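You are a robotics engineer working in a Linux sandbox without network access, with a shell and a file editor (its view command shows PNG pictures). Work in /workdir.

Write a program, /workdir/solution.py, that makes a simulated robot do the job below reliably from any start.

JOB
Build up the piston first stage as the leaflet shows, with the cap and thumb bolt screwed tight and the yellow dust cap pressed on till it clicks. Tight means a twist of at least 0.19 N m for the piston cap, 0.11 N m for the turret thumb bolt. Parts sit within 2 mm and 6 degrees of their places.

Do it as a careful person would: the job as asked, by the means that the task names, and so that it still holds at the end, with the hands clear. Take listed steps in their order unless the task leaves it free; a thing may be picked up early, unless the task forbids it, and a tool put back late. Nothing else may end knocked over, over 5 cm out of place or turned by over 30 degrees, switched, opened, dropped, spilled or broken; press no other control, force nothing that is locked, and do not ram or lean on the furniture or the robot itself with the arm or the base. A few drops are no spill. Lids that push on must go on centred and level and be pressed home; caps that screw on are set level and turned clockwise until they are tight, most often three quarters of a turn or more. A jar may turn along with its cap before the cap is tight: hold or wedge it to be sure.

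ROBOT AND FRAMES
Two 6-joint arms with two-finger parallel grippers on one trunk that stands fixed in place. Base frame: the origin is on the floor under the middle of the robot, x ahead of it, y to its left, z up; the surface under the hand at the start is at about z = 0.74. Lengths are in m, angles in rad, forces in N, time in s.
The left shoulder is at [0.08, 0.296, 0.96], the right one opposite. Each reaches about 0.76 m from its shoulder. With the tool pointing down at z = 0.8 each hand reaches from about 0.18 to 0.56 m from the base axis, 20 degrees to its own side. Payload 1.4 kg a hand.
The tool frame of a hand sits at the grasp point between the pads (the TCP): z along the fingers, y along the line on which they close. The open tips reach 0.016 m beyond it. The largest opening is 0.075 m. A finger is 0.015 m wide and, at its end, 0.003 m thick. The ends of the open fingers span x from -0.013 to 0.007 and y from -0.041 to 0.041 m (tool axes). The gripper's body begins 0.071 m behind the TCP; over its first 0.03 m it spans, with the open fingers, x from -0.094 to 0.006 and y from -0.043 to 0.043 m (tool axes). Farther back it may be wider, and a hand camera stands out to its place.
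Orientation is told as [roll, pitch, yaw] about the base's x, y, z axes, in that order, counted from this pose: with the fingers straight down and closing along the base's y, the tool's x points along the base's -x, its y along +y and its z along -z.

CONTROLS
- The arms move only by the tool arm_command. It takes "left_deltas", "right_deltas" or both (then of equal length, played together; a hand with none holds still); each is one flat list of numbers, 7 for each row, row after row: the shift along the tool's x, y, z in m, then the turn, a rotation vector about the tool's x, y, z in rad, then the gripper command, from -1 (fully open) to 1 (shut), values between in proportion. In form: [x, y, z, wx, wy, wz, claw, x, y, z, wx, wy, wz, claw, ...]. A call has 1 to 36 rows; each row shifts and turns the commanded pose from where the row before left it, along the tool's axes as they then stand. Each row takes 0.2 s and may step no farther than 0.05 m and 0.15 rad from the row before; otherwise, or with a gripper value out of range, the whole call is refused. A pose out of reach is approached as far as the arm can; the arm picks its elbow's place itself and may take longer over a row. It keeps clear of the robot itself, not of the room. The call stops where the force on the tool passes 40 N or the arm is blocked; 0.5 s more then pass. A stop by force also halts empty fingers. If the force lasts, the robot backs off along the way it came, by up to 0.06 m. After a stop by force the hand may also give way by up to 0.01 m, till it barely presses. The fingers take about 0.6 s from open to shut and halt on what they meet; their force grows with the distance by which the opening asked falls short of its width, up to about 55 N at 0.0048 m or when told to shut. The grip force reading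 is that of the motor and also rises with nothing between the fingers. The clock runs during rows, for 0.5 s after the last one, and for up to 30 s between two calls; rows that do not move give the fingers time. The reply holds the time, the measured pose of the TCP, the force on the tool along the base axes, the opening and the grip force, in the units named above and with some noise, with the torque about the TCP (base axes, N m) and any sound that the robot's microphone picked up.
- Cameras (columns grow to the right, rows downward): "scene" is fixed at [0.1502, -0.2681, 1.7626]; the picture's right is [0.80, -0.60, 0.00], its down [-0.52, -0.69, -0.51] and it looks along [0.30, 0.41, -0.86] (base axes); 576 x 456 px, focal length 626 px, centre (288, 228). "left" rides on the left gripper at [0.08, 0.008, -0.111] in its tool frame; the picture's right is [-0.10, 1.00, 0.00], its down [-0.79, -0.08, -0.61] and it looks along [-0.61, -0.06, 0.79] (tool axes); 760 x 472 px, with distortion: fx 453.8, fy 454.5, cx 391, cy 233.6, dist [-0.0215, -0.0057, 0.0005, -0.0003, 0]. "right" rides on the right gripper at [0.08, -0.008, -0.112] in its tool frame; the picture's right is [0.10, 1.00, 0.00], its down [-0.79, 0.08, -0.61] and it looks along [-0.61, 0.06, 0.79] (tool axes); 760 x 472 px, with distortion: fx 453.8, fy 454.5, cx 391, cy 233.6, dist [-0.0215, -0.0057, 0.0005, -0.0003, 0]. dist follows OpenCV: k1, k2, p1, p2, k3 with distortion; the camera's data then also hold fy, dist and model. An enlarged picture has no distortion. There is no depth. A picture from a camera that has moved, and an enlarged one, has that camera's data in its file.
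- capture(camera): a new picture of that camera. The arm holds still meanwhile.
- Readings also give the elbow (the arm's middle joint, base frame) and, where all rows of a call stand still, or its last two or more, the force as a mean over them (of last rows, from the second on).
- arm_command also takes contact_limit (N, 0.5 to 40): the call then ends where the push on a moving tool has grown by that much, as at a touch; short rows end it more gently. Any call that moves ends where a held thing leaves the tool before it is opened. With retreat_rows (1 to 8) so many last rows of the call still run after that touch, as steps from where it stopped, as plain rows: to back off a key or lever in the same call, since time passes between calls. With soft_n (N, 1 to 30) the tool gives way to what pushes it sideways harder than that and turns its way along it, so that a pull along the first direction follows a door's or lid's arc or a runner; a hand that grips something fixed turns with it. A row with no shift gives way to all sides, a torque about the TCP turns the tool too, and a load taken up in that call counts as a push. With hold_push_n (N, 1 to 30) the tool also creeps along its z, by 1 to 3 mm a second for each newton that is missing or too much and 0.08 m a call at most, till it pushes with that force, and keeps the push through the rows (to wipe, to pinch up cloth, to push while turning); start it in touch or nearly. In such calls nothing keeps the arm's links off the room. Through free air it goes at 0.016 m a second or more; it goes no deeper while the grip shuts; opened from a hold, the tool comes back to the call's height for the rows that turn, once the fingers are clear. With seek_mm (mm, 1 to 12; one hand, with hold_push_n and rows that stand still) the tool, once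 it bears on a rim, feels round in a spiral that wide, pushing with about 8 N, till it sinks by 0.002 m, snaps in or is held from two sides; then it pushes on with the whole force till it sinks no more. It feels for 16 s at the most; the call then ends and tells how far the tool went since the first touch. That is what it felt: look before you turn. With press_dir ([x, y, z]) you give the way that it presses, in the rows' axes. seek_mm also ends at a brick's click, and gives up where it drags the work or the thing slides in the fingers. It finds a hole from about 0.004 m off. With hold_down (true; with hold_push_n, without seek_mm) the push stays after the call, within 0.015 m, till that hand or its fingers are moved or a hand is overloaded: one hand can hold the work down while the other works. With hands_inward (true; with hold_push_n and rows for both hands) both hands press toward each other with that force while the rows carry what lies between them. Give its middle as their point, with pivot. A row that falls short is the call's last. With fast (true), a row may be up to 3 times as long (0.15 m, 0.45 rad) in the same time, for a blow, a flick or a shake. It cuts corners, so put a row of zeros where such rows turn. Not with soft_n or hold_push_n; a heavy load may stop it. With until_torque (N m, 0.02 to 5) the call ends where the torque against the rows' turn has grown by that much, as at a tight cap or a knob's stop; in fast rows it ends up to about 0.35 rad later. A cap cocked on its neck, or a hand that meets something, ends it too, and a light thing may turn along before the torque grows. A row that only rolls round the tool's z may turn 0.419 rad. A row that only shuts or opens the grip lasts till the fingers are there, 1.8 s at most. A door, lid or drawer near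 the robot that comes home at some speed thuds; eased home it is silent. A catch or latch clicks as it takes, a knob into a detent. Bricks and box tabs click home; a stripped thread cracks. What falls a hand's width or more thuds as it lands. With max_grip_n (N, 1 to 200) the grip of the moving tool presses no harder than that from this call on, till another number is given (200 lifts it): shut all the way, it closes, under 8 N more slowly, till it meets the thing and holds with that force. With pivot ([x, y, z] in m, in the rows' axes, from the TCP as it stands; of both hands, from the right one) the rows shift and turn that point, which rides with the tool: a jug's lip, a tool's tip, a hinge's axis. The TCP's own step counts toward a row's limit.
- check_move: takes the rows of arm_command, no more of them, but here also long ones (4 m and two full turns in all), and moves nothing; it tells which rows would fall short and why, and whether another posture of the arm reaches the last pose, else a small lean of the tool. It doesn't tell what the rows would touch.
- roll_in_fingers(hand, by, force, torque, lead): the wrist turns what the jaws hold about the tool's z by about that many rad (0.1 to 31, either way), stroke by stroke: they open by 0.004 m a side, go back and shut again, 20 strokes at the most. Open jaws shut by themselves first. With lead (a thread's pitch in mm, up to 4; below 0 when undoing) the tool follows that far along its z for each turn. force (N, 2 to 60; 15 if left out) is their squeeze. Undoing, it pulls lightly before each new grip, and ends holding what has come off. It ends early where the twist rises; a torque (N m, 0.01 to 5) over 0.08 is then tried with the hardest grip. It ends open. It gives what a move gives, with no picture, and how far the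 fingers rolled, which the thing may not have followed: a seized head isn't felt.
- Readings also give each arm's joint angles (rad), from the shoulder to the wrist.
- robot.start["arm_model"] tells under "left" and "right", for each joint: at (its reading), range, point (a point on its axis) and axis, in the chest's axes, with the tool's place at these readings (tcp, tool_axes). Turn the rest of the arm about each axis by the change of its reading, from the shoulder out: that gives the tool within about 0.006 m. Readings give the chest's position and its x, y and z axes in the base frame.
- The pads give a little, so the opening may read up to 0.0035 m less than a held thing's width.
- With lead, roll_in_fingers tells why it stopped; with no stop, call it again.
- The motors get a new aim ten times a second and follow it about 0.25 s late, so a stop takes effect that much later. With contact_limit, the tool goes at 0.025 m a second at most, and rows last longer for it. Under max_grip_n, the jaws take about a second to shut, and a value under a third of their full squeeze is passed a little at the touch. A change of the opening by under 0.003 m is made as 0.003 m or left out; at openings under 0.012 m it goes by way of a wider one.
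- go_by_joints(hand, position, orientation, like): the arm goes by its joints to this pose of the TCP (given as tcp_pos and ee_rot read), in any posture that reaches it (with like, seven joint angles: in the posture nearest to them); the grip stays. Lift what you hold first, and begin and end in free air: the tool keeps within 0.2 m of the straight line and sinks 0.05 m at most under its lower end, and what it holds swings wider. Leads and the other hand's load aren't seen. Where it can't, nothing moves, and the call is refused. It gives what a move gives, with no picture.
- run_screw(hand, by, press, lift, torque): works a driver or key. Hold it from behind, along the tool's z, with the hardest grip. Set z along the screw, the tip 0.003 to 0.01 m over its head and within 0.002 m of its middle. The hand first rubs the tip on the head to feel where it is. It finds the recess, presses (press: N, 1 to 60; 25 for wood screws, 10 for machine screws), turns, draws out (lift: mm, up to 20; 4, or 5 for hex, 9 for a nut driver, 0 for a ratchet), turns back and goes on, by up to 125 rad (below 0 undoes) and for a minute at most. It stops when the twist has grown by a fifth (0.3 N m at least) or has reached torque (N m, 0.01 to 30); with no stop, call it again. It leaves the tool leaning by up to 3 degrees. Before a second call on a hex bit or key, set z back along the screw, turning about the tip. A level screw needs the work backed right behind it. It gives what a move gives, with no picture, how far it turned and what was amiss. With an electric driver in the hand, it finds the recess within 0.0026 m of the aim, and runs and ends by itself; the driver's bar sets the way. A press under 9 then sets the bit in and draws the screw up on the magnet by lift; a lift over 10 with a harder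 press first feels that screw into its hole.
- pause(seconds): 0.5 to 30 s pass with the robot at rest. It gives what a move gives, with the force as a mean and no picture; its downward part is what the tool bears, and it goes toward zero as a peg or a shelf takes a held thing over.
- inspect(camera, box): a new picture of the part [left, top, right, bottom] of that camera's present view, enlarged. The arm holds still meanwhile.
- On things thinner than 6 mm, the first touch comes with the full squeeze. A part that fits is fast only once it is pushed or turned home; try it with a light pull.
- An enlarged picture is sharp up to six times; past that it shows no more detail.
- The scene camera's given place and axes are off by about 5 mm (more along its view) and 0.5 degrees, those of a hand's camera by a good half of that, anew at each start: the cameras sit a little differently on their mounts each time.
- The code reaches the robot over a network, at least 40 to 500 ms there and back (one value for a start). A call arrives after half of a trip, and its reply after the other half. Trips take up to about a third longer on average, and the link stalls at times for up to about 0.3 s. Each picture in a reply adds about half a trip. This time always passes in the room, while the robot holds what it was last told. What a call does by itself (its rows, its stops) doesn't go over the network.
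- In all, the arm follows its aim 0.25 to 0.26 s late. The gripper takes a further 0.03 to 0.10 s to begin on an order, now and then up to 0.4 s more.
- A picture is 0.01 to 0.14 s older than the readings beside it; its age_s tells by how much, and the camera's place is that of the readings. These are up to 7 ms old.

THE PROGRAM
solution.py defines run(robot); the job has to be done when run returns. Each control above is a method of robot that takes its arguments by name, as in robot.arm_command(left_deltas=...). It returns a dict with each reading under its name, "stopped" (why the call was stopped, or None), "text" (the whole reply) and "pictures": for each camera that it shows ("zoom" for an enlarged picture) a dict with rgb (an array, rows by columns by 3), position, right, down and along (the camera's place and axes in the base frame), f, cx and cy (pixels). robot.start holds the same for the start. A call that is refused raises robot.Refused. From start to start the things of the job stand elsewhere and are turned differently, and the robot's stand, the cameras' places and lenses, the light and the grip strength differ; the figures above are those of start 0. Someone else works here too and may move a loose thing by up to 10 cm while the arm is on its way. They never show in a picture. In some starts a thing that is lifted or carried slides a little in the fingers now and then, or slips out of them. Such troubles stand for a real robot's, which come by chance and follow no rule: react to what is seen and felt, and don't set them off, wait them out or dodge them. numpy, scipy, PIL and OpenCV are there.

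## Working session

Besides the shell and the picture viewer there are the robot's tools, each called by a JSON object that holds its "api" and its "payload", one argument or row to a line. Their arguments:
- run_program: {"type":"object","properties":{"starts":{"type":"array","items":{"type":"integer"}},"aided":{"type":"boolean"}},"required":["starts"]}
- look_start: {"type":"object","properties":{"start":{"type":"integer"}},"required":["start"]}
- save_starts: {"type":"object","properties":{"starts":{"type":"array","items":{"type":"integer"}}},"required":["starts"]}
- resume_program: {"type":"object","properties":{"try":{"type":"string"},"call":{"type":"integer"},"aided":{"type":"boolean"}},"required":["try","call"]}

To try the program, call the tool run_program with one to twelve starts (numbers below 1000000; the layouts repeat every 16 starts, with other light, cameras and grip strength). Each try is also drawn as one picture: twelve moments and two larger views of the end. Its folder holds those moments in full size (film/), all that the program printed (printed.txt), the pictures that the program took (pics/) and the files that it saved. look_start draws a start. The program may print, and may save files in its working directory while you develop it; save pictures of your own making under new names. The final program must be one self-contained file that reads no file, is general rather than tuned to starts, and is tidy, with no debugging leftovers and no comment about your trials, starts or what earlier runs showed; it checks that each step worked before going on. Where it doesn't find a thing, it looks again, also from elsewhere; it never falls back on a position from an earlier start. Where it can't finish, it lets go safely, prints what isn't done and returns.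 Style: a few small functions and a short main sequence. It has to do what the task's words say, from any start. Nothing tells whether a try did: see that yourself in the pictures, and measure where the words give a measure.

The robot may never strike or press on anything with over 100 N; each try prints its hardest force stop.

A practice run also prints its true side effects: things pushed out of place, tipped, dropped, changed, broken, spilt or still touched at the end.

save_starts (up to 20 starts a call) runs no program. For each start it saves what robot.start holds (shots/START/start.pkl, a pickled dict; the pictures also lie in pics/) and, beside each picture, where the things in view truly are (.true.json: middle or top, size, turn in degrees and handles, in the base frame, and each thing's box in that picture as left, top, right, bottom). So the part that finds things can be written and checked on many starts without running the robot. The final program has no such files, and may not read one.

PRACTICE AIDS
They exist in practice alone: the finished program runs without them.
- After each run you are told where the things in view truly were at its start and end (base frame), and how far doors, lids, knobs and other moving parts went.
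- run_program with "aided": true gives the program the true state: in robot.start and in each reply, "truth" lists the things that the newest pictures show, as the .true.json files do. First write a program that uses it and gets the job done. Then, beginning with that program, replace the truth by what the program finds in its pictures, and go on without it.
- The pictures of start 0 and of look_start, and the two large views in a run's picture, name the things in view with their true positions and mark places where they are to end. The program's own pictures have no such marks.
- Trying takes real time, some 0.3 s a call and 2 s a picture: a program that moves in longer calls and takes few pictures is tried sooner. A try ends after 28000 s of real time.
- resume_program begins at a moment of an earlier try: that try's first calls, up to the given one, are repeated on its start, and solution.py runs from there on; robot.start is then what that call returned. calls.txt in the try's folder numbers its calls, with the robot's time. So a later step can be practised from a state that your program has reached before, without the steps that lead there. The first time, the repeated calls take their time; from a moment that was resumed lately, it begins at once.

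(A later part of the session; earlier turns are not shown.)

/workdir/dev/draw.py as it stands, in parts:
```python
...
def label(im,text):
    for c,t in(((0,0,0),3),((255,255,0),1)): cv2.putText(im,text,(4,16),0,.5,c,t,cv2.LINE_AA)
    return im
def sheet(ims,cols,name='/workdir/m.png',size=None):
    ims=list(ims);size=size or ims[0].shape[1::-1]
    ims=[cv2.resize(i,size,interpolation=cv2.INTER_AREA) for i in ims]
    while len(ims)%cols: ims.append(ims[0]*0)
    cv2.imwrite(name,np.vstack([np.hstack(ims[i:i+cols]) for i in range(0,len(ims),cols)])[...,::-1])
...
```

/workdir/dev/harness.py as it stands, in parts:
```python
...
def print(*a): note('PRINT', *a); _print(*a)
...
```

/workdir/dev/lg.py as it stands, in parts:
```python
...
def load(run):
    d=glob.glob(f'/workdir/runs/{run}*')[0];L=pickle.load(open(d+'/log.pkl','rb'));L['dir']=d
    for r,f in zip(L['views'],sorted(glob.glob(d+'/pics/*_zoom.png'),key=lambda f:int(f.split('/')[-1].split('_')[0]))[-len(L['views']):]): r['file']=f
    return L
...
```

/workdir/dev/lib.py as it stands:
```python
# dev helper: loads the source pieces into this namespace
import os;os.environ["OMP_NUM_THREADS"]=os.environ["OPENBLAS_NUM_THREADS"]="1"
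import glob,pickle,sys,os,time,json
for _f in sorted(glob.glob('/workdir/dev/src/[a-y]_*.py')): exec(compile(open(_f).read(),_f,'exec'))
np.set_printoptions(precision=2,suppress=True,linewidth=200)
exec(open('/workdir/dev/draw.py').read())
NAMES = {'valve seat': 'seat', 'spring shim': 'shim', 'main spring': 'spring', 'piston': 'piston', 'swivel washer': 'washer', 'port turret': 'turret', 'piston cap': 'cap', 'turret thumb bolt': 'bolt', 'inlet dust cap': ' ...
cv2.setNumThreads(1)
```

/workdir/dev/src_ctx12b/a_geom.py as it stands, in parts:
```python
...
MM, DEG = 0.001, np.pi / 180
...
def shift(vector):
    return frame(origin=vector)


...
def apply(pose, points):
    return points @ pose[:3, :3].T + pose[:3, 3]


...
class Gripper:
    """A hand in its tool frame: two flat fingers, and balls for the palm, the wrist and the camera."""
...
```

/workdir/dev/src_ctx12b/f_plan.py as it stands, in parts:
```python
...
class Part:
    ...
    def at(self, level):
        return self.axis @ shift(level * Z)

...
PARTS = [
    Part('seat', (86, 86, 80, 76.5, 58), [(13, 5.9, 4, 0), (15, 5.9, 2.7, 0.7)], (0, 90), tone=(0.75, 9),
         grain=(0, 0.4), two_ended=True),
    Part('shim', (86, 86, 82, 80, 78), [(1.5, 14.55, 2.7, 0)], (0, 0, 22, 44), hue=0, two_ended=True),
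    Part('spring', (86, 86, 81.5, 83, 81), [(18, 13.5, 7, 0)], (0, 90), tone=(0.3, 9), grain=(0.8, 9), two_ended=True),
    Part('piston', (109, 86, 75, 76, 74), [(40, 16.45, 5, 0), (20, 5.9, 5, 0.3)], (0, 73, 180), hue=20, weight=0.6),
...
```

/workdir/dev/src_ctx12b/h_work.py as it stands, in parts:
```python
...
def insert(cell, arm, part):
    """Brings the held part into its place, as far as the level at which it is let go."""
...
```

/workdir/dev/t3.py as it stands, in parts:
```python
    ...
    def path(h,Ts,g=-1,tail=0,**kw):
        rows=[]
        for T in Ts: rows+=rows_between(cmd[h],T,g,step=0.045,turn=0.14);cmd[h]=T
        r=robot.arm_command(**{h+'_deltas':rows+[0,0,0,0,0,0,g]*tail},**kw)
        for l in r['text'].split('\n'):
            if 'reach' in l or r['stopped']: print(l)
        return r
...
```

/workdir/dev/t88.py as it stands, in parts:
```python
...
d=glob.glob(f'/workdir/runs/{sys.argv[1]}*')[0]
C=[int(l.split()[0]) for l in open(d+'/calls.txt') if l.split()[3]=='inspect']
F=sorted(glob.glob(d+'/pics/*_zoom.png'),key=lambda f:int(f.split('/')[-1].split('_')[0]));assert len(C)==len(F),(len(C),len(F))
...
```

```bash
cd /workdir && cat > dev/t89.py <<'E'
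from lg import *
ims=[]
for run,n in (('025_start123',629),('030_start139',562),('030_start139',693),('030_start144',499),('030_start153',688),('030_start132',459)):
    d=glob.glob(f'/workdir/runs/{run}*')[0]
    C=[int(l.split()[0]) for l in open(d+'/calls.txt') if l.split()[3]=='inspect']
    F=sorted(glob.glob(d+'/pics/*_zoom.png'),key=lambda f:int(f.split('/')[-1].split('_')[0]))
    im=cv2.imread(F[C.index(n)])[::-1,::-1,::-1][100:420,140:620];im=(255*(im/255.)**.6).astype(np.uint8)
    ims.append(label(np.ascontiguousarray(im),run[-3:]+' '+str(n)))
sheet(ims,3,size=(608,405))
E
cd dev && python3 t89.py; python3 - <<'E'
import sys;sys.path.insert(0,'/workdir/dev')
from lib import *
B=[p for p in PARTS if p.name=='bolt'][0]
for g in B.grasps:
    lean=np.degrees(np.arctan2(-g[0,2],-g[2,2]))
    if abs(lean)>61 or round(lean/7.5)%2: continue
    h=B.at(B.home+.001)@shift(0.005*g[:3,2]*[1,1,0])@g
    tips=apply(h,np.array([[7,0,16],[-4,0,16]])*MM)*1e3
    # depth of the pad's lower rim where it crosses the axis
    S=apply(h,np.insert(Gripper.SIDE,1,0,axis=1)*MM)[:,[0,2]]*1e3
    zs=[a[1]+(b[1]-a[1])*(0-a[0])/(b[0]-a[0]) for a,b in zip(S,np.roll(S,-1,0)) if a[0]*b[0]<0]
    print('%4.0f'%lean,'tip corners',tips[:,[0,2]].round(1).tolist(),'pad on axis',np.round(sorted(zs),1))
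E
```

```text
  60 tip corners [[-12.3, 163.6], [-6.8, 154.1]] pad on axis [153.6 171.3]
  45 tip corners [[-12.2, 161.1], [-4.4, 153.3]] pad on axis [154.2 174.2]
  30 tip corners [[-11.0, 158.5], [-1.5, 153.0]] pad on axis [153.8 179.3]
  15 tip corners [[-8.9, 156.2], [1.7, 153.3]] pad on axis [153.8 203. ]
  -0 tip corners [[-6.0, 154.3], [5.0, 154.3]] pad on axis [154.3 228.3]
 -15 tip corners [[-2.7, 153.1], [7.9, 155.9]] pad on axis [153.8 230.4]
 -30 tip corners [[0.6, 152.5], [10.2, 158.0]] pad on axis [153.5 237.6]
 -45 tip corners [[3.7, 152.6], [11.5, 160.4]] pad on axis [156.1 253.6]
 -60 tip corners [[6.3, 153.2], [11.8, 162.8]] pad on axis [156.6 187.1 259.2 273.5]
```

View /workdir/m.png

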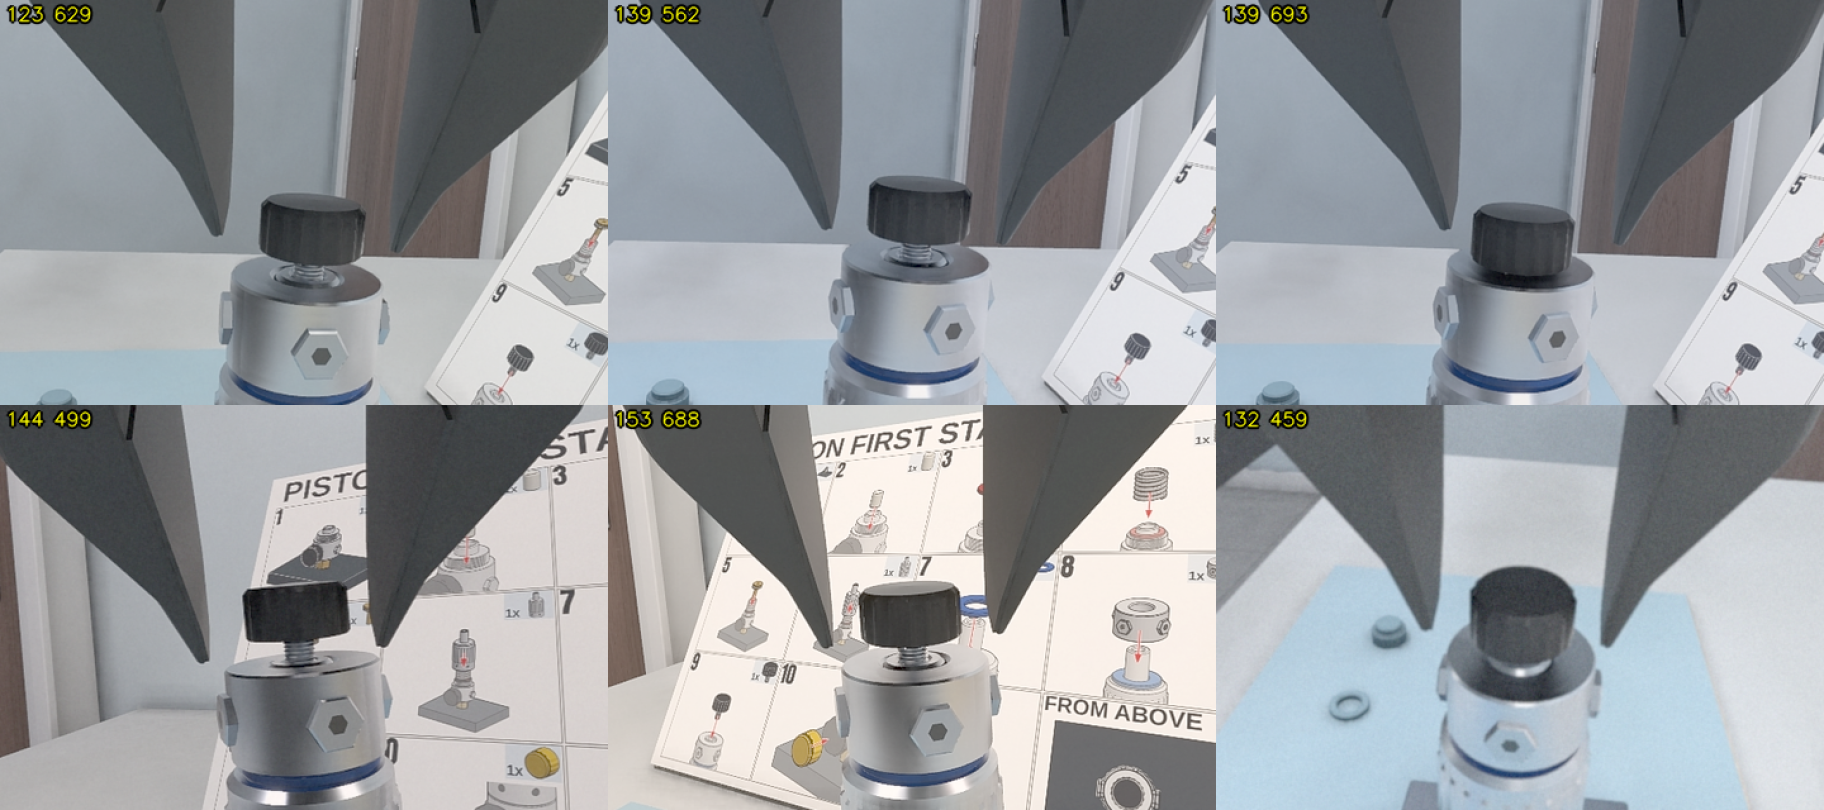

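```bash
cd /workdir; md5sum solution.py dev/final_030.py; wc -l solution.py; ls; ls dev/src; cat dev/build.sh
```

```text
bab0222be93294e431ef2f94790e6cad  solution.py
bab0222be93294e431ef2f94790e6cad  dev/final_030.py
1606 solution.py
all_scene.png
dev
kin.py
m.png
m10.png
m2.png
montage.py
pics
runs
shots
solution.py
start0
a_geom.py
b_shapes.py
c_vision.py
d_arm.py
e_cell.py
f_plan.py
g_find.py
h_work.py
i_fasten.py
j_main.py
#!/bin/bash
# build.sh [experiment.py]: sources + harness (+ experiment); build.sh final: sources only
cd /workdir
if [ "$1" = final ]; then cat dev/src/[a-y]_*.py > solution.py; else cat dev/src/[a-y]_*.py dev/harness.py $1 > solution.py; fi
python3 -m py_compile solution.py && wc -l solution.py; rm -rf __pycache__
```

```bash
cd /workdir; cat dev/src/i_fasten.py; cat dev/src/j_main.py
```

```text
# ---------------------------------------------------------------- screwing and pressing

def sight(cell, arm, point):
    """Corrects an arm's errors by its own view of the stack."""
    view = cell.look(arm, point, 0.15)
    if register(view, cell.stack, [], 0.008, 0.015) > 0.3:
        arm.learn(view.pose, point)


def stands_proud(cell, arm, part):
    """Looks anew at the last part of the stack. Gives how far it stands above its home."""
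    look_from(cell, arm, part.at(part.free)[:3, 3], 0.28, 0, 0.45)
    cell.stack.pop()
    check_place(cell, arm, part)
    return part.level(cell.stack[-1].pose) - part.home if cell.is_placed(part) else np.inf


def best_stroke(cell, arm, part):
    """The cost, the hand's first pose and the angle of the best clockwise stroke on the part at its place."""
    grasps = np.array([shift(0.005 * grasp[:3, 2] * [1, 1, 0]) @ grasp for grasp in part.grasps])
    poses, costs = holds(cell, arm, part, grasps, part.at(part.home + 0.001), 0.05 * Z)
    options = []
    for count in range(3, 13):
        total = costs[(np.arange(24)[:, None] - np.arange(count)) % 24].max(1) + 6 / count + 1 + grasps[:, 2, 2]
        options.append((total.min(), poses[np.unravel_index(total.argmin(), total.shape)], (count - 1) * 15 * DEG))
    return min(options, key=lambda option: option[0])


def arc(arm, start, angles):
    """The joint angles that turn a hand clockwise about the body's axis, bearing down a little."""
    return arm.joints(np.array([shift(-min(angle / 0.3, 1) * MM * Z) @ turn(-angle * Z) @ start for angle in angles]))


def take_hold(arm, part, start, squeeze):
    """Opens the fingers, turns the hand back to where its strokes start and shuts them on the part."""
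    arm.grip(part.gap - 0.005)
    turned = -rotvec(arm.pose() @ inv(start))[2]
    arm.follow(arc(arm, start, [*np.linspace(turned, 0, 2 + int(abs(turned) / 0.135))[1:], 0]))
    arm.grip(0, squeeze)
    if arm.gap < 2 * part.solid.radius - 0.0045:
        raise Trouble(f'the fingers missed the {part.name}')


def turn_home(arm, part, start, stroke, level):
    """Runs the part down in light strokes, then turns on bit by bit. Gives whether it got well beyond tight.

    The light strokes end a turn sooner if the part is already some way down, as its level is only a rough guide.
    """
    turns, tight = part.thread
    ahead = min((level - part.home) / MM, turns)
    left = max(2 * np.pi * (ahead - (ahead < turns - 0.5)) - 1.2, 0)
    while left > -7.5:
        running = left > 0.15 and arm.twist < 0.16
        angle = min(left, stroke) if running else stroke
        take_hold(arm, part, start, 22 if running else 200)
        if running:
            arm.follow(arc(arm, start, np.linspace(0, angle, 2 + int(angle / 0.135))[1:]))
        else:
            for step in np.arange(0.07, angle, 0.07):
                arm.follow(arc(arm, start, [step]))
                if arm.twist > tight + 0.14:
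                    return True
        left -= angle
    return False


def screw(cell, part):
    """Screws the part down, and checks that it then is tight and is seen to be home."""
    _, start, stroke, arm = min(((*best_stroke(cell, arm, part), arm) for arm in cell.arms), key=lambda way: way[0])
    pose, tight = cell.stack[-1].pose, False
    park(cell, cell.other(arm))
    arm.grip(part.gap)
    travel(cell, arm, shift(0.05 * Z) @ start)
    sight(cell, arm, pose[:3, 3])
    with suppress(Trouble):
        arm.settle(shift(0.04 * Z) @ start, -Z, 0.003)
        arm.slide(start)
        sight(cell, arm, pose[:3, 3])
        arm.settle(start, -Z, 0.0015)
        tight = turn_home(arm, part, start, stroke, part.level(pose))
    let_go(arm, part, Z)
    if stands_proud(cell, arm, part) > 0.0016 or not tight:
        raise Trouble(f'the {part.name} is not screwed home')
    cell.stack[-1].pose = part.at(part.home)


def pinch_pose(cell, gap):
    """The arm and the pose in which its fingers span the dust cap's end and the back of the inlet's wheel."""
    grasps = [frame(np.c_[-side * Y, side * Z, -X], (0.025, side * 0.0015, 0.023 + gap / 2)) for side in (1, -1)]
    poses = np.array([INLET @ turn(angle * DEG * Z) @ grasp for angle in range(-90, 91, 5) for grasp in grasps])
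    crowding = np.exp(-cell.room(poses, Gripper(gap).probes()).min(0) / 0.001)
    costs = np.array([strain(arm, poses) + strain(arm, poses @ shift(-0.04 * Z)) + crowding for arm in cell.arms])
    arm, best = np.unravel_index(costs.argmin(), costs.shape)
    return cell.arms[arm], poses[best]


def press(cell, part):
    """Squeezes the dust cap onto the inlet with one hand, and checks that it has clicked home."""
    gap, point = 0.045, part.at(0.02)[:3, 3]
    arm, goal = pinch_pose(cell, gap)
    way = goal[:3, 2]
    park(cell, cell.other(arm))
    arm.grip(gap)
    travel(cell, arm, shift(-0.04 * way) @ goal)
    sight(cell, arm, point)
    for _ in range(4):
        arm.settle(shift(-0.011 * way) @ goal, way, 0.0006)
        sight(cell, arm, point)
        if abs((goal - arm.pose())[:3, 3] @ part.out) < 0.0007:
            break
    arm.creep((goal - arm.pose())[:3, 3] @ way * way, 0.002)
    clicked = 'snap' in arm.grip(0, 200)['text'] or 0.03 < arm.gap < 0.0337
    arm.grip(gap)
    arm.slide(shift(-0.04 * way) @ arm.pose())
    if stands_proud(cell, arm, part) > 0.002 or not clicked:
        raise Trouble('the dust cap has not clicked home')


# ---------------------------------------------------------------- the job

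def find(cell, part):
    """Looks for a part on the board, then in its place, then at any tilt and among the things taken for others."""
    survey(cell, [part])
    if not cell.knows(part):
        check_place(cell, cell.arms[0], part)
    if not cell.knows(part):
        cell.elusive.add(part)
        cell.loose.clear()
        survey(cell, [other for other in PARTS if not cell.is_placed(other)])
    if not cell.knows(part):
        raise Lost(f'the {part.name} is nowhere to be seen')


def carry(cell, part, shunned, direct):
    """Takes a loose part to its place, or to a rest on the way there."""
    transfer = plan(cell, part, shunned, direct)
    alike = part.grasps[:, :3, 2] @ part.grasps[transfer.grasp, :3, 2] > 0.93
    costs = shunned[cell.arms.index(transfer.arm)]
    costs[alike] = 2 * costs[alike] + 0.2
    pick(cell, part, transfer)
    if transfer.target is not None:
        return set_down(cell, transfer.arm, part, transfer.target)
    insert(cell, transfer.arm, part)
    check_place(cell, cell.other(transfer.arm), part)
    if not cell.is_placed(part):
        raise Trouble(f'the {part.name} is not seen down in its place')


def advance(cell, part, shunned, direct=True):
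    """Takes the next step with a part. Gives whether it is then in its place and made fast."""
    for arm in cell.arms:
        if arm.part:
            put_away(cell, arm)
    if not cell.knows(part):
        find(cell, part)
    if part in cell.loose:
        carry(cell, part, shunned, direct)
    if not cell.is_placed(part):
        return False
    if part.thread:
        screw(cell, part)
    if part is DUST:
        press(cell, part)
    return True


def secure(cell, part, shunned):
    """Takes a step to get a lying part away from the board's edge. Gives whether it can no longer roll off."""
    thing = cell.loose.get(part)
    if thing and (abs(thing.pose[2, 2]) > 0.9 or inland(apply(thing.pose, part.middle)) > 0.033):
        return True
    return advance(cell, part, shunned, direct=False)


def withdraw(cell, arm):
    """Puts down what a hand may still hold and takes it out of the way."""
    if arm.part:
        put_away(cell, arm)
    park(cell, arm)
    return True


def persist(tries, step, *arguments):
    """Repeats a step till it gives True. Gives whether it did."""
    for _ in range(tries):
        try:
            if step(*arguments):
                return True
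        except Trouble as trouble:
            print(f'trying again: {trouble}')
    return False


def run(robot):
    cell, left = Cell(robot), list(PARTS)
    shunned = {part: np.zeros((2, len(part.grasps))) for part in PARTS}
    try:
        set_up(cell)
        survey(cell, PARTS)
        with suppress(Lost):
            persist(6, secure, cell, CAP, shunned[CAP].copy())
        while left and persist(14, advance, cell, left[0], shunned[left[0]]):
            left.pop(0)
    except (Trouble, Lost) as trouble:
        print(trouble)
    for arm in cell.arms:
        persist(3, withdraw, cell, arm)
    print(f'not done: {", ".join(part.name for part in left)}' if left else 'all parts are mounted')
```

```bash
cd /workdir; cat dev/src/h_work.py
```

```text
# ---------------------------------------------------------------- taking and placing

def onto(pose, target):
    """The least motion that lays a pose's origin and axis on the target's."""
    return shift((target - pose)[:3, 3]) @ turn(swing(pose[:3, 2], target[:3, 2]), pose[:3, 3])


def recheck(cell, arm, part, reach):
    """Looks whether a loose part lies about as it is thought to, and corrects its pose."""
    thing = cell.loose[part]
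    middle, axis = apply(thing.pose, part.middle), thing.pose[:3, 2]
    view = cell.look(arm, middle, max(1.3 * part.solid.size + 2.5 * reach, 0.06))
    poses = [thing.pose] + (guesses(cell, part, view, middle) if reach > 0.01 else [])
    others = cell.things(but=thing)
    score, pose = recognise(view, part, poses, others, reach, min(in_view(view, thing, others), 0.8))
    if score < LIKELY:
        cell.mistakes.append((part, cell.loose.pop(part).pose[:3, 3]))
        raise Trouble(f'the {part.name} is not where it was')
    if part.two_ended and pose[:3, 2] @ axis < 0:
        pose = pose @ part.flip
    move([thing], onto(thing.pose, pose))
    if pose[:3, 2] @ axis < np.cos(15 * DEG):
        raise Trouble(f'the {part.name} lies at another angle')


def pick(cell, part, transfer):
    arm, thing = transfer.arm, cell.loose[part]
    thing.pose = transfer.source
    hold = best_hold(cell, arm, part, part.grasps[transfer.grasp], thing.pose)
    closing = (thing.pose @ hold)[:3, 1]
    up = unit(Z - closing * closing[2])
    park(cell, cell.other(arm))
    arm.grip(part.gap)
    travel(cell, arm, shift(0.04 * up) @ thing.pose @ hold)
    recheck(cell, arm, part, 0.016)
    arm.settle(shift(0.014 * up) @ thing.pose @ hold, -up, 0.002)
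    recheck(cell, arm, part, 0.005)
    if norm(np.cross((thing.pose @ hold - arm.pose())[:3, 3], up)) > 0.0015:
        arm.settle(shift(0.014 * up) @ thing.pose @ hold, -up, 0.001)
    arm.creep((thing.pose @ hold - arm.pose())[:3, 3] @ up * up, 0.002)
    arm.grip(0, part.squeeze)
    if not -0.004 < arm.gap - part.widths[transfer.grasp] < 0.003:
        let_go(arm, part, up)
        raise Trouble(f'the fingers missed the {part.name}')
    arm.part, arm.load = part, Thing(part.solid, inv(hold))
    del cell.loose[part]
    arm.slide(shift(0.04 * Z) @ arm.pose())
    check_held(arm, part)


def check_held(arm, part):
    if arm.gap < part.widths.min() - 0.005:
        raise Trouble(f'the {part.name} has slipped out')


def let_go(arm, part, way):
    """Opens the fingers and draws them back clear of the part."""
    arm.grip(part.gap)
    arm.part = arm.load = None
    with suppress(NoWay):
        arm.slide(shift(0.03 * way) @ arm.pose())


def set_down(cell, arm, part, target):
    goal = target @ best_hold(cell, arm, part, inv(arm.load.pose), target)
    travel(cell, arm, shift(0.03 * Z) @ goal)
    with suppress(Trouble):
        arm.settle(shift(0.01 * Z) @ goal, -Z, 0.003)
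        arm.creep((goal[2, 3] - arm.pose()[2, 3] - 0.002) * Z)
    cell.loose[part] = Thing(part.solid, shift((goal - arm.pose())[2, 3] * Z) @ arm.pose() @ arm.load.pose)
    let_go(arm, part, Z)


def put_away(cell, arm):
    """Frees a hand after a mishap: what it still holds goes back on the board, nearby if that can be done."""
    part, pose = arm.part, arm.pose() @ arm.load.pose
    if arm.gap < 0.005:
        let_go(arm, part, Z)
        if norm(pose[:2, 3]) < 0.08:
            check_place(cell, cell.other(arm), part)
        return
    with suppress(NoWay):
        if norm((inv(part.axis) @ pose)[:2, 3]) < 0.03:
            arm.slide(shift(max(part.clear + 0.015 - part.level(pose), 0) * part.out) @ arm.pose())
    with suppress(NoWay):
        park(cell, cell.other(arm))
    targets = [resting(part, *stop) for stop in rests(cell, part)]
    costs = [holds(cell, arm, part, inv(arm.load.pose), target)[1].min() + 2 * norm((target - pose)[:2, 3])
             for target in targets]
    for k in np.argsort(costs)[:8]:
        with suppress(NoWay):
            return set_down(cell, arm, part, targets[k])
    raise NoWay(f'the {part.name} cannot be put down')


def side_view(cell, arm, point, hiding):
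    """A view of the stack round a point, with its camera's pose corrected by the stack."""
    for attempt in range(3):
        if attempt > 1:
            look_from(cell, arm, point, 0.3, -np.copysign(0.8, arm.q[5]), 0.3)
        view = cell.look(arm, point, 0.14)
        if register(view, cell.stack, hiding, 0.006 * (1 + attempt), 0.012) > 0.3:
            return view
    raise Trouble(f'the {arm.name} camera does not see the body')


def fit_held(own, side, held, stack, tool, width):
    """Fits a held thing and both cameras to both views. Gives a score, the thing's pose in the hand's old place,
    and the motion of the hand."""
    of_load, of_hand, of_side = (np.kron(axis[:, None], rows) for axis, rows in zip((X, Y, Z), (
        freedom([0.001, 0.0003, 0.001], [0.005, 0.02, 0.005], tool), freedom(0.002, 0.005), freedom(0.001, 0.003))))
    motions, scores = fit(width, Sight(own, [held], stack, of_load), Sight(own, stack, [held], -of_hand),
                          Sight(side, [held], stack, of_load + of_hand - of_side), Sight(side, stack, [held], -of_side))
    return (scores[0] + scores[2]) / 2, motions[0] @ held.pose, inv(motions[1])


def watch(cell, arm, part, first=False):
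    """The true pose of the part in this arm's hand, where it may have slid or swung, from both hands' views.

    Once the seat is in the bore too little of it may show, and then the arm's readings tell its pose.
    """
    check_held(arm, part)
    held = Thing(part.solid, arm.pose() @ arm.load.pose)
    point = apply(held.pose, -0.015 * Z)
    side, own = side_view(cell, cell.other(arm), point, [held]), cell.look(arm, point, 0.14)
    side.hands, hand = own.hands, own.hands[cell.arms.index(arm)]
    if first:
        motion, _ = search(Sight(own, cell.stack, [held], freedom([0.005, 0.005, 0], 0, own.pose)))
        move([hand, own, held], inv(motion))
        move([hand, own, held], inv(fit(8, Sight(own, cell.stack, [held], freedom(0.002, 0.005)))[0][0]))
    best = fit_held(own, side, held, cell.stack, hand.pose, 4)
    for angle in (0, 0.12, -0.12, 0.25, -0.25):
        if best[0] > 0.42 and (angle or not first):
            break
        swung = Thing(part.solid, hand.pose @ turn(angle * Y, 0.012 * Z) @ arm.load.pose)
        slides = freedom([0.007, 0.0015, 0.007], 0, hand.pose)
        move([swung], search(*(Sight(view, [swung], cell.stack, slides) for view in (own, side)), steps=7)[0])
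        other = fit_held(own, side, swung, cell.stack, hand.pose, 6)
        best = other if other[0] > best[0] + 0.02 + 0.2 * abs(angle) else best
    score, pose, motion = best
    if part is SEAT and score < 0.35 and part.level(held.pose) < part.entry - 0.002:
        return held.pose
    if score < 0.25:
        raise Trouble(f'the {part.name} is not seen in the fingers')
    arm.load.pose = inv(hand.pose) @ pose
    arm.learn(motion @ own.pose, pose[:3, 3])
    return motion @ pose


def line_up(cell, arm, part, pose, bias):
    """Brings the held part onto the axis of its place, but for a bias, just before its fit. Gives its pose there."""
    goal = part.at(part.entry + 0.0042) @ shift(bias)
    for slack in (1, 1, 1.2, 1.5, 2):
        arm.settle(onto(pose, goal) @ arm.pose(), -part.out, 0.0006)
        pose = watch(cell, arm, part)
        off = inv(goal) @ pose
        if norm(off[:2, 3]) < 0.0008 * slack and abs(off[2, 3]) < 0.0025 and norm(off[:2, 2]) < 0.025 * slack:
            break
    return pose


def push_in(cell, arm, part, pose):
    """Moves the held part into its fit, first a little way. Gives its pose where it ends."""
    for level in sorted({max(part.entry - 0.006, part.free - 0.001), part.free - 0.001}, reverse=True):
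        arm.creep((level - part.level(pose)) * part.out)
        pose = watch(cell, arm, part)
        if part.level(pose) > level + 0.0025:
            break
    return pose


def insert(cell, arm, part):
    """Brings the held part into its place, as far as the level at which it is let go."""
    hold = best_hold(cell, arm, part, inv(arm.load.pose), part.at(part.free), part.away)
    travel(cell, arm, part.at(part.clear + 0.014) @ hold)
    look_from(cell, cell.other(arm), part.at(part.clear)[:3, 3], 0.3, 0, 0.3)
    pose = watch(cell, arm, part, first=True)
    if part.clear > part.entry:
        arm.settle(onto(pose, part.at(part.clear + 0.004)) @ arm.pose(), -part.out, 0.0015)
        pose = watch(cell, arm, part)
    bias = np.zeros(3)
    for attempt in range(5):
        pose = push_in(cell, arm, part, line_up(cell, arm, part, pose, bias))
        off = (inv(part.axis) @ pose)[:3, 3] * [1, 1, 0]
        deep_enough = min(part.free + 0.003, part.entry - 0.0015) + 0.003 * attempt * (part is CAP)
        if part.level(pose) < deep_enough and norm(off) < 0.005:
            return let_go(arm, part, part.out)
        bias = 0.6 * bias - 0.4 * np.clip(off, -0.0015, 0.0015)
        arm.slide(shift((part.entry + 0.008 - part.level(pose)) * part.out) @ arm.pose(), 0.004)
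        pose = watch(cell, arm, part)
    raise Trouble(f'the {part.name} does not go in')


def seen_at_place(cell, arm, part):
    """The level at which this arm's camera sees the part on the axis of its place; infinite if it does not."""
    view = side_view(cell, arm, part.at(part.free)[:3, 3], [Thing(part.solid, part.at(part.home))])
    thing, reach = Thing(part.solid, part.at((part.home + part.entry) / 2)), (part.entry - part.home) / 2 + 0.002
    move([thing], search(Sight(view, [thing], cell.stack, freedom([0, 0, reach], 0, part.axis)))[0])
    (motion,), (score,) = fit(4, Sight(view, [thing], cell.stack, freedom([0.0003, 0.0003, 0.002], 0.01, part.axis)))
    level = part.level(motion @ thing.pose)
    least = 0.4 if level > part.rest else 0.3 if part.hue is None else 0.22
    coloured = part.has_colour(view.rgb[view.silhouette(thing.rims()) > 0])
    return level if score > (least if coloured else 0.5) else np.inf


def bore_is_filled(cell, arm):
    """The empty bore looks dark. The white seat lies too deep in it to be seen, but its wall mirrors the seat."""
    park(cell, cell.other(arm))
    look_from(cell, arm, 0.08 * Z, 0.28, 0, 0.45)
    view = side_view(cell, arm, 0.08 * Z, [])
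    return view.surface(*view.regions(MOUTH))[0] > 0.36


def check_place(cell, arm, part):
    """Adds the part to the stack if it is seen down in its place. Seen stuck higher up, it is noted as loose."""
    cell.loose[part], level = Thing(part.solid, part.at(part.free)), np.inf
    for eye, heading in ((arm, 0), (cell.other(arm), 0), (arm, 0.7), (arm, -0.7))[:2 if part is SEAT else 4]:
        with suppress(Trouble):
            if heading:
                park(cell, cell.other(eye))
                look_from(cell, eye, part.at(part.free)[:3, 3], 0.27, heading, 0.6)
            level = min(level, seen_at_place(cell, eye, part))
        if level < part.rest:
            break
    del cell.loose[part]
    if part.rest < level < np.inf:
        cell.loose[part] = Thing(part.solid, part.at(level))
    elif bore_is_filled(cell, cell.other(arm)) if part is SEAT else level < part.rest:
        cell.stack.append(Thing(part.solid, part.at(level if part.thread or part is DUST else part.home)))
```

```bash
cd /workdir; cat dev/src/d_arm.py; cat dev/ed.py; sed -n 1,200p dev/src/b_shapes.py
```

```text
# ---------------------------------------------------------------- arms

DOWN = np.diag([-1.0, 1, -1])
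OPEN = 0.075
UPPER_ARM, FOREARM, WRIST, REACH = 0.264, np.array([0.245, 0, 0.06]), 0.074, np.array([0.044, 0, 0.1663])
LIMITS = np.array([[-2.0, -1.4, 0.7, -1.52, -1.45, -1.98], [2.0, 2.0, 2.95, 1.52, 1.45, 1.98]])
FRICTION = np.array([[-4, -20, -13, -12, -11, -9], [4, 13, 14, 9, 11, 9]]) * 0.001
STIFFNESS = np.array([80, 80, 80, 10, 10, 10])
MIDDLE = np.array([0, 0.5, 1.4, 1.0, 0, 0])
BONES = np.array([np.interp(np.r_[0:2:0.2, 2:4.1:1 / 3], range(5), joint) for joint in np.eye(5)]).T
GIRTHS = BONES @ [0.1, 0.1, 0.085, 0.08, 0.08]
MODEL_SLACK = np.array([0.05] * 6 + [0.015] * 6 + [0.012, 0.012, 0.005])


def forward(q):
    """The tool's pose, seen from the shoulder's foot, for swing, shoulder, elbow, wrist pitch, wrist yaw and roll."""
    upper, fore, wrist = (rot(angle * Y) for angle in np.cumsum(q[1:4] - [0, np.pi / 2, np.pi / 2]))
    axes = wrist @ rot(q[4] * X) @ rot(q[5] * Z) @ DOWN
    origin = 0.02 * X + UPPER_ARM * upper[:, 2] + fore @ FOREARM - WRIST * wrist[:, 2] + axes @ REACH
    return frame(rot(q[0] * Z)) @ frame(axes, origin)


def backward(poses):
    """The joint angles for a pose or for many; not-a-number beyond the arm's length."""
    x, y, z = np.moveaxis(poses[..., :3, 3] - poses[..., :3, :3] @ REACH, -1, 0)
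    heading, axes = np.arctan2(y, x), np.moveaxis(poses[..., :3, :3] @ DOWN, (-2, -1), (0, 1))
    across = np.cos(heading) * axes[1] - np.sin(heading) * axes[0]
    pitch = np.arctan2(np.cos(heading) * axes[0, 2] + np.sin(heading) * axes[1, 2], axes[2, 2])
    out, up, length = np.hypot(x, y) - 0.02 + WRIST * np.sin(pitch), z + WRIST * np.cos(pitch), norm(FOREARM)
    cosine = (out ** 2 + up ** 2 - UPPER_ARM ** 2 - length ** 2) / (2 * UPPER_ARM * length)
    bend = np.arccos(np.where(np.abs(cosine) < 1, cosine, np.nan))
    shoulder = np.arctan2(out, up) - np.arctan2(length * np.sin(bend), UPPER_ARM + length * cosine)
    elbow = bend + np.arctan2(FOREARM[2], FOREARM[0])
    return np.stack([heading, shoulder, elbow, pitch + np.pi - shoulder - elbow,
                     np.arcsin(np.clip(-across[2], -1, 1)), np.arctan2(across[0], across[1])], -1)


def margin(q):
    """How far joint angles are from the nearest limit."""
    return np.nan_to_num(np.minimum(q - LIMITS[0], LIMITS[1] - q).min(-1), nan=-1)


def rows_between(a, b, length, angle):
    """In how many steps of that length and angle the tool gets from one pose to another."""
    return max(norm(b[:3, 3] - a[:3, 3]) / length, norm(rotvec(inv(a) @ b)) / angle)


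class Camera:
    def __init__(self, robot, name):
        self.robot, self.name, self.lens = robot, name, robot.start['pictures'][name]
        self.mount, self.gains = camera_pose(self.lens), np.ones(3)

    def camera(self):
        return self.mount

    def balance(self, view, share):
        """Takes that share of the colour cast out of later pictures, by the board's colour in a view."""
        spots = np.mgrid[-0.12:0.11:0.01, -0.2:0.2:0.01, 0:1].reshape(3, -1).T
        columns, rows = view.pixels(spots[view.sees(spots, BODY)]).astype(int).T
        colour = np.median(view.rgb[rows, columns], axis=0)
        self.gains *= (BOARD_COLOUR * colour[1] / colour) ** share

    def picture(self, point, span):
        """An enlarged picture that shows about span metres round a point."""
        size = np.array(self.lens['rgb'].shape[1::-1])
        x, y, depth = apply(inv(self.camera()), point)
        zoom = np.clip(size[1] * depth / (self.lens['f'] * span), 1.02, 6)
        half = size / zoom / 2
        middle = [self.lens['cx'], self.lens['cy']] + self.lens['f'] * np.array([x, y]) / max(depth, 0.01)
        middle = np.clip(middle, half + 1, size - half - 1)
        box = np.r_[middle - half, middle + half].tolist()
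        picture = self.robot.inspect(camera=self.name, box=box)['pictures']['zoom']
        return {**picture, 'rgb': cv2.transform(picture['rgb'], np.diag(self.gains))}


class Arm(Camera):
    """An arm and its camera. Joint angles are the motors' readings; pose() corrects them by what was seen."""

    def __init__(self, robot, name, side):
        super().__init__(robot, name)
        self.side, self.foot = side, shift([0.06, 0.3 * side, 0.96])
        self.base, self.errors, self.sightings = frame(), np.zeros(15), []
        self.read(robot.start)
        self.mount = inv(self.pose()) @ self.mount
        self.aim, self.sag, self.asked, self.part, self.load = self.q, np.zeros(6), OPEN, None, None

    def read(self, reply):
        axes = Rotation.from_euler('xyz', reply[self.name + '_ee_rot']).as_matrix() @ DOWN
        self.q = backward(inv(self.foot) @ frame(axes, reply[self.name + '_tcp_pos']))
        self.gap, self.twist = reply[self.name + '_grip_width'], reply[self.name + '_wrist_torque'][2]

    def pose(self, q=None, errors=None):
        q, errors = self.q if q is None else q, self.errors if errors is None else errors
        return self.base @ self.foot @ shift(errors[12:]) @ forward(q + errors[:6] + errors[6:12] * (q - MIDDLE))

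    def joints(self, pose):
        true = backward(inv(self.base @ self.foot @ shift(self.errors[12:])) @ pose)
        return MIDDLE + (true - self.errors[:6] - MIDDLE) / (1 + self.errors[6:12])

    def camera(self):
        return self.pose() @ self.mount

    def hand(self):
        return Thing(Gripper(self.gap), self.pose())

    def skeleton(self, poses):
        """For each pose of the hand, points along the arm from the shoulder to the finger tips."""
        q = self.joints(poses)
        turns = np.exp(-1j * np.cumsum(q[:, 1:4] - [0, np.pi / 2, np.pi / 2], 1))
        flat = np.cumsum(np.insert(turns * [UPPER_ARM * 1j, FOREARM @ [1, 0, 1j], -WRIST * 1j], 0, 0.02, axis=1), 1)
        joints = np.stack([flat.real * np.cos(q[:, :1]), flat.real * np.sin(q[:, :1]), flat.imag], -1)
        return BONES @ np.concatenate([apply(self.base @ self.foot, joints), poses[:, None, :3, 3]], 1)

    def learn(self, camera, point):
        """Refits the arm's errors, given where its camera truly was while it looked at a point."""
        tool = camera @ inv(self.mount)
        self.sightings = [old for old in self.sightings if np.abs(old[0] - self.q).max() > 0.15]
        self.sightings.append((self.q, tool, point))

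        def misses(errors):
            wrong = [(self.pose(q, errors) @ inv(tool), point) for q, tool, point in self.sightings]
            rows = [np.r_[(apply(w, point) - point) / MM, rotvec(w) / 0.006] for w, point in wrong]
            return np.concatenate([*rows, 2 * rows[-1], errors / MODEL_SLACK])

        self.errors = least_squares(misses, self.errors, x_scale=MODEL_SLACK, max_nfev=5).x

    def order(self, control, **arguments):
        try:
            reply = control(**arguments)
        except self.robot.Refused as refusal:
            raise NoWay(f'the {self.name} arm refused: {refusal}') from refusal
        self.read(reply)
        return reply

    def jump(self, q):
        """Goes by the joints to these angles, which also settles where the motors aim."""
        pose = self.foot @ forward(q)
        angles = Rotation.from_matrix(pose[:3, :3] @ DOWN).as_euler('xyz')
        self.order(self.robot.go_by_joints, hand=self.name, position=pose[:3, 3].tolist(), orientation=angles.tolist())
        self.aim = q

    def play(self, aims, **options):
        """Sends the motors through these aims, a row each at the least. Returns the last reply."""
        rows, commands = [], [forward(self.aim)]
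        for start, end in zip([self.aim, *aims], aims):
            poses = [forward(q) for q in np.linspace(start, end, 5)]
            count = 1 + int(4 * max(rows_between(a, b, 0.045, 0.14) for a, b in zip(poses, poses[1:])))
            for aim in np.linspace(start, end, count + 1)[1:]:
                step = inv(commands[-1]) @ forward(aim)
                rows.append(np.round([*step[:3, 3], *rotvec(step), 1 - 2 * self.asked / OPEN], 4))
                commands.append(commands[-1] @ frame(rot(rows[-1][3:6]), rows[-1][:3]))
        for first in range(0, len(rows), 36):
            deltas = {self.name + '_deltas': np.ravel(rows[first:first + 36]).tolist()}
            reply = self.order(self.robot.arm_command, **deltas, **options)
            if reply['stopped'] or 'out of reach' in reply['text']:
                self.aim = self.q
                with suppress(NoWay):
                    self.jump(self.q)
                raise Stopped(reply['stopped'] or f'the {self.name} arm fell short')
            self.aim = backward(commands[min(first + 36, len(rows))])
        return reply

    def lag(self, q, rising):
        """By how much each joint trails its aim at these angles, while it rises or falls and bears the load."""
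        lag = np.where(rising, FRICTION[1], FRICTION[0]) + self.sag
        if self.part:
            centre = apply(self.load.pose, self.part.bulk)
            heights = np.array([apply(forward(q + step), centre)[2] for step in 0.001 * np.eye(7, 6)])
            lag += self.part.weight * (heights[:6] - heights[6]) / 0.001 / STIFFNESS
        return lag

    def follow(self, path, **options):
        """Follows joint angles, with aims that lead them by the lag."""
        aims, last, lag = [], self.q, self.aim - self.q
        for q in path:
            moves = np.abs(q - last) > 0.002
            lag, last = np.where(moves, self.lag(q, q > last), lag), np.where(moves, q, last)
            aims.append(last + lag)
        return self.play(aims, **options)

    def line(self, goal, step):
        """The joint angles along a straight line to a pose."""
        start = self.pose()
        count = 1 + int(rows_between(start, goal, step, 0.08))
        motion, angle = goal[:3, 3] - start[:3, 3], rotvec(inv(start) @ goal)
        path = self.joints(np.array([shift(share * motion) @ start @ turn(share * angle)
                                     for share in np.linspace(0, 1, count + 1)[1:]]))
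        if margin(path).min() < -0.03:
            raise NoWay(f'the {self.name} arm cannot reach there')
        return path

    def slide(self, goal, step=0.01):
        self.follow(self.line(goal, step))

    def settle(self, goal, way, within):
        """Comes up to a pose along a way, with every joint moving, and again if it rests farther beside the line."""
        q = self.line(goal, 1)[-1]
        back = self.joints(shift(-0.009 * way) @ goal) - q
        rising = back < -0.001
        back = np.where(rising, -1, 1) * np.hypot(back, [0.005, 0.008, 0.008, 0.008, 0.01, 0.01])
        for gain, slack in ((0.4, 1), (0.3, 1), (0.25, 1.3), (0.2, 1.6), (0.2, 2), (0.2, 3)):
            start, end = q + back + self.lag(q, q + back > self.q), q + self.lag(q, rising)
            self.play([start, start] + [end + share * back for share in (0.7, 0.38, 0.13, 0)])
            miss = self.pose()[:3, 3] - goal[:3, 3]
            if norm(miss) > 0.011 and not self.sag.any():
                break
            self.sag = np.clip(self.sag + gain * (q - self.q), -0.02, 0.02) * (norm(miss) < 0.011)
            if norm(miss - 0.8 * (miss @ way) * way) < slack * within:
                break
        if norm(miss) > 0.011:
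            raise Trouble(f'the {self.name} hand is held up')

    def creep(self, motion, push=0.005):
        """Goes on the way it came, with aims at most that far beyond the goal. Gives by how much it falls short."""
        way, goal, lag, beyond = unit(motion), shift(motion) @ self.pose(), self.aim - self.q, 0
        self.play(self.line(goal, 0.003) + lag)
        while (short := (goal - self.pose())[:3, 3] @ way) > 0.001 and beyond < push:
            beyond = min(beyond + max(short, 0.002), push)
            self.play([self.joints(shift(beyond * way) @ goal) + lag])
        return short

    def grip(self, gap, force=None):
        self.asked = np.clip(gap, 0, OPEN)
        return self.play([self.aim], **({'max_grip_n': force} if force else {}))


def sub(f,a,b):
    f=f if '/' in f else '/workdir/dev/src/'+f
    s=open(f).read();assert s.count(a)==1,(f,a,s.count(a));open(f,'w').write(s.replace(a,b))
def between(f,a,b,new):
    f=f if '/' in f else '/workdir/dev/src/'+f
    s=open(f).read();i=s.index(a);j=s.index(b,i) if b else len(s);open(f,'w').write(s[:i]+new+s[j:])
# ---------------------------------------------------------------- the things of the job

SHAPES = {
    'seat': Turned((0, 0), (5.3, 0), (5.9, .6, .3), (5.9, 15.3, .2), (5.35, 16), (0, 16)),
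    'shim': ring(14.55, 9.4, 3, .6, .5),
    'spring': Turned((10.8, .8, 0), (11.7, 0, 0), (13.1, .85, 0), (13.45, 1.6, 0),
                     *[(13.45, z, -1) for z in (4, 9, 14, 19, 24)], (13.45, 26.4, 0), (13.15, 27.2, 0),
                     (12, 28, 0), (10.8, 27.2, 0), (10.3, 26.4, 0), (10.3, 1.6, 0)),
    'piston': Turned((0, 0), (5.4, 0), (5.8, .4), (5.85, 30, .3), (8.5, 33), (8.5, 35.2), (16.1, 35.2, .5),
                     (16.45, 35.5), (16.45, 38.55), (16.45, 41.3), (16.45, 44), (15.55, 45), (2.85, 45),
                     (2.85, 40, 0), (0, 40)),
    'cap': Turned((17.5, 0), (20, 0), (20.4, .2), (20.55, 16, 0), (21.5, 17.4, 0), (21.55, 49, 0), (20.4, 50.8, 0),
                  (20.4, 54.85), (18.3, 56.9, .5), (7.7, 57, .2), (7.75, 81.5), (7.05, 82), (4.5, 82), (4.5, 70, 0),
                  (0, 70), (0, 51), (17, 51, 0), (17, .5, 0)),
    'washer': ring(16.85, 8.5, 3, .55, .45),
    'turret': ring(18.9, 8.4, 22, .65, .85),
    'bolt': Turned((0, 0), (2.9, 0, .3), (3.65, .85, .3), (3.7, 12.6, .3), (12.15, 12.6, .3), (12.5, 12.9, .3),
                   (12.55, 23.45, 0), (11.35, 25), (0, 25)),
    'dust': Turned((11.8, 0), (14.2, 0), (14.2, 15.5, .5), (14.2, 16.8), (14.2, 18.7), (12.9, 20), (0, 20), (0, 16),
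                   (11.8, 16, 0)),
    'body': Turned((0, 19), (11, 19, 0), (11, 34.6, 0), (14, 34.6, 0), (20.45, 39.2), (20.45, 67.2), (20.05, 68.1),
                   (16.55, 69.3, .7), (16.6, 77.25), (16.05, 78), (8.95, 77.8, .3), (9, 84.95, .6), (8.2, 86, .7),
                   (7, 86), (6.45, 85), (6.45, 50, 0), (0, 50)),
    'inlet': Turned((0, 18), (8.6, 18, 0), (9.15, 25, 0), (15.65, 25, 0), (16.45, 27.5, 0), (16.65, 34.9, 0),
                    (15.55, 38.5, .7), (10.5, 39.35), (10.4, 50.35, 0), (9.25, 52.7, .5), (6.85, 52.7), (4.8, 52.25),
                    (0, 52.25)),
}
INLET = frame(rot(-90 * DEG * Y), 50.7 * MM * Z)
MOUTH = Thing(Turned((0, 85.9), (6.45, 85.9), (6.45, 86), (0, 86)), frame())
PLATE = Thing(Block((-49.6, -64.7, 0), (49.6, 64.7, 19.1), 0.5), frame())
BOARD = Thing(Block((-165, -280, -11), (115, 280, 0), 0.3), frame())
BOARD_COLOUR = np.array([0.82, 1, 1.1])
LEAFLET = Thing(Block((0, -320, -50), (200, 320, 310)), frame(rot(24 * DEG * Y), (0.136, 0, -0.011)))
BODY = [Thing(SHAPES['body'], frame()), Thing(SHAPES['inlet'], INLET), PLATE]
FIXTURES = [Thing(Turned((0, 0), (r, 0), (r, z), (0, z)), shift([x * MM, y * MM, 0]))
            for x, y, r, z in ((5, 135, 11, 20), (0, -135, 9, 12), (-100, 125, 11, 3), (-95, 190, 12, 9),
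                               (-100, -125, 12, 9))]
```

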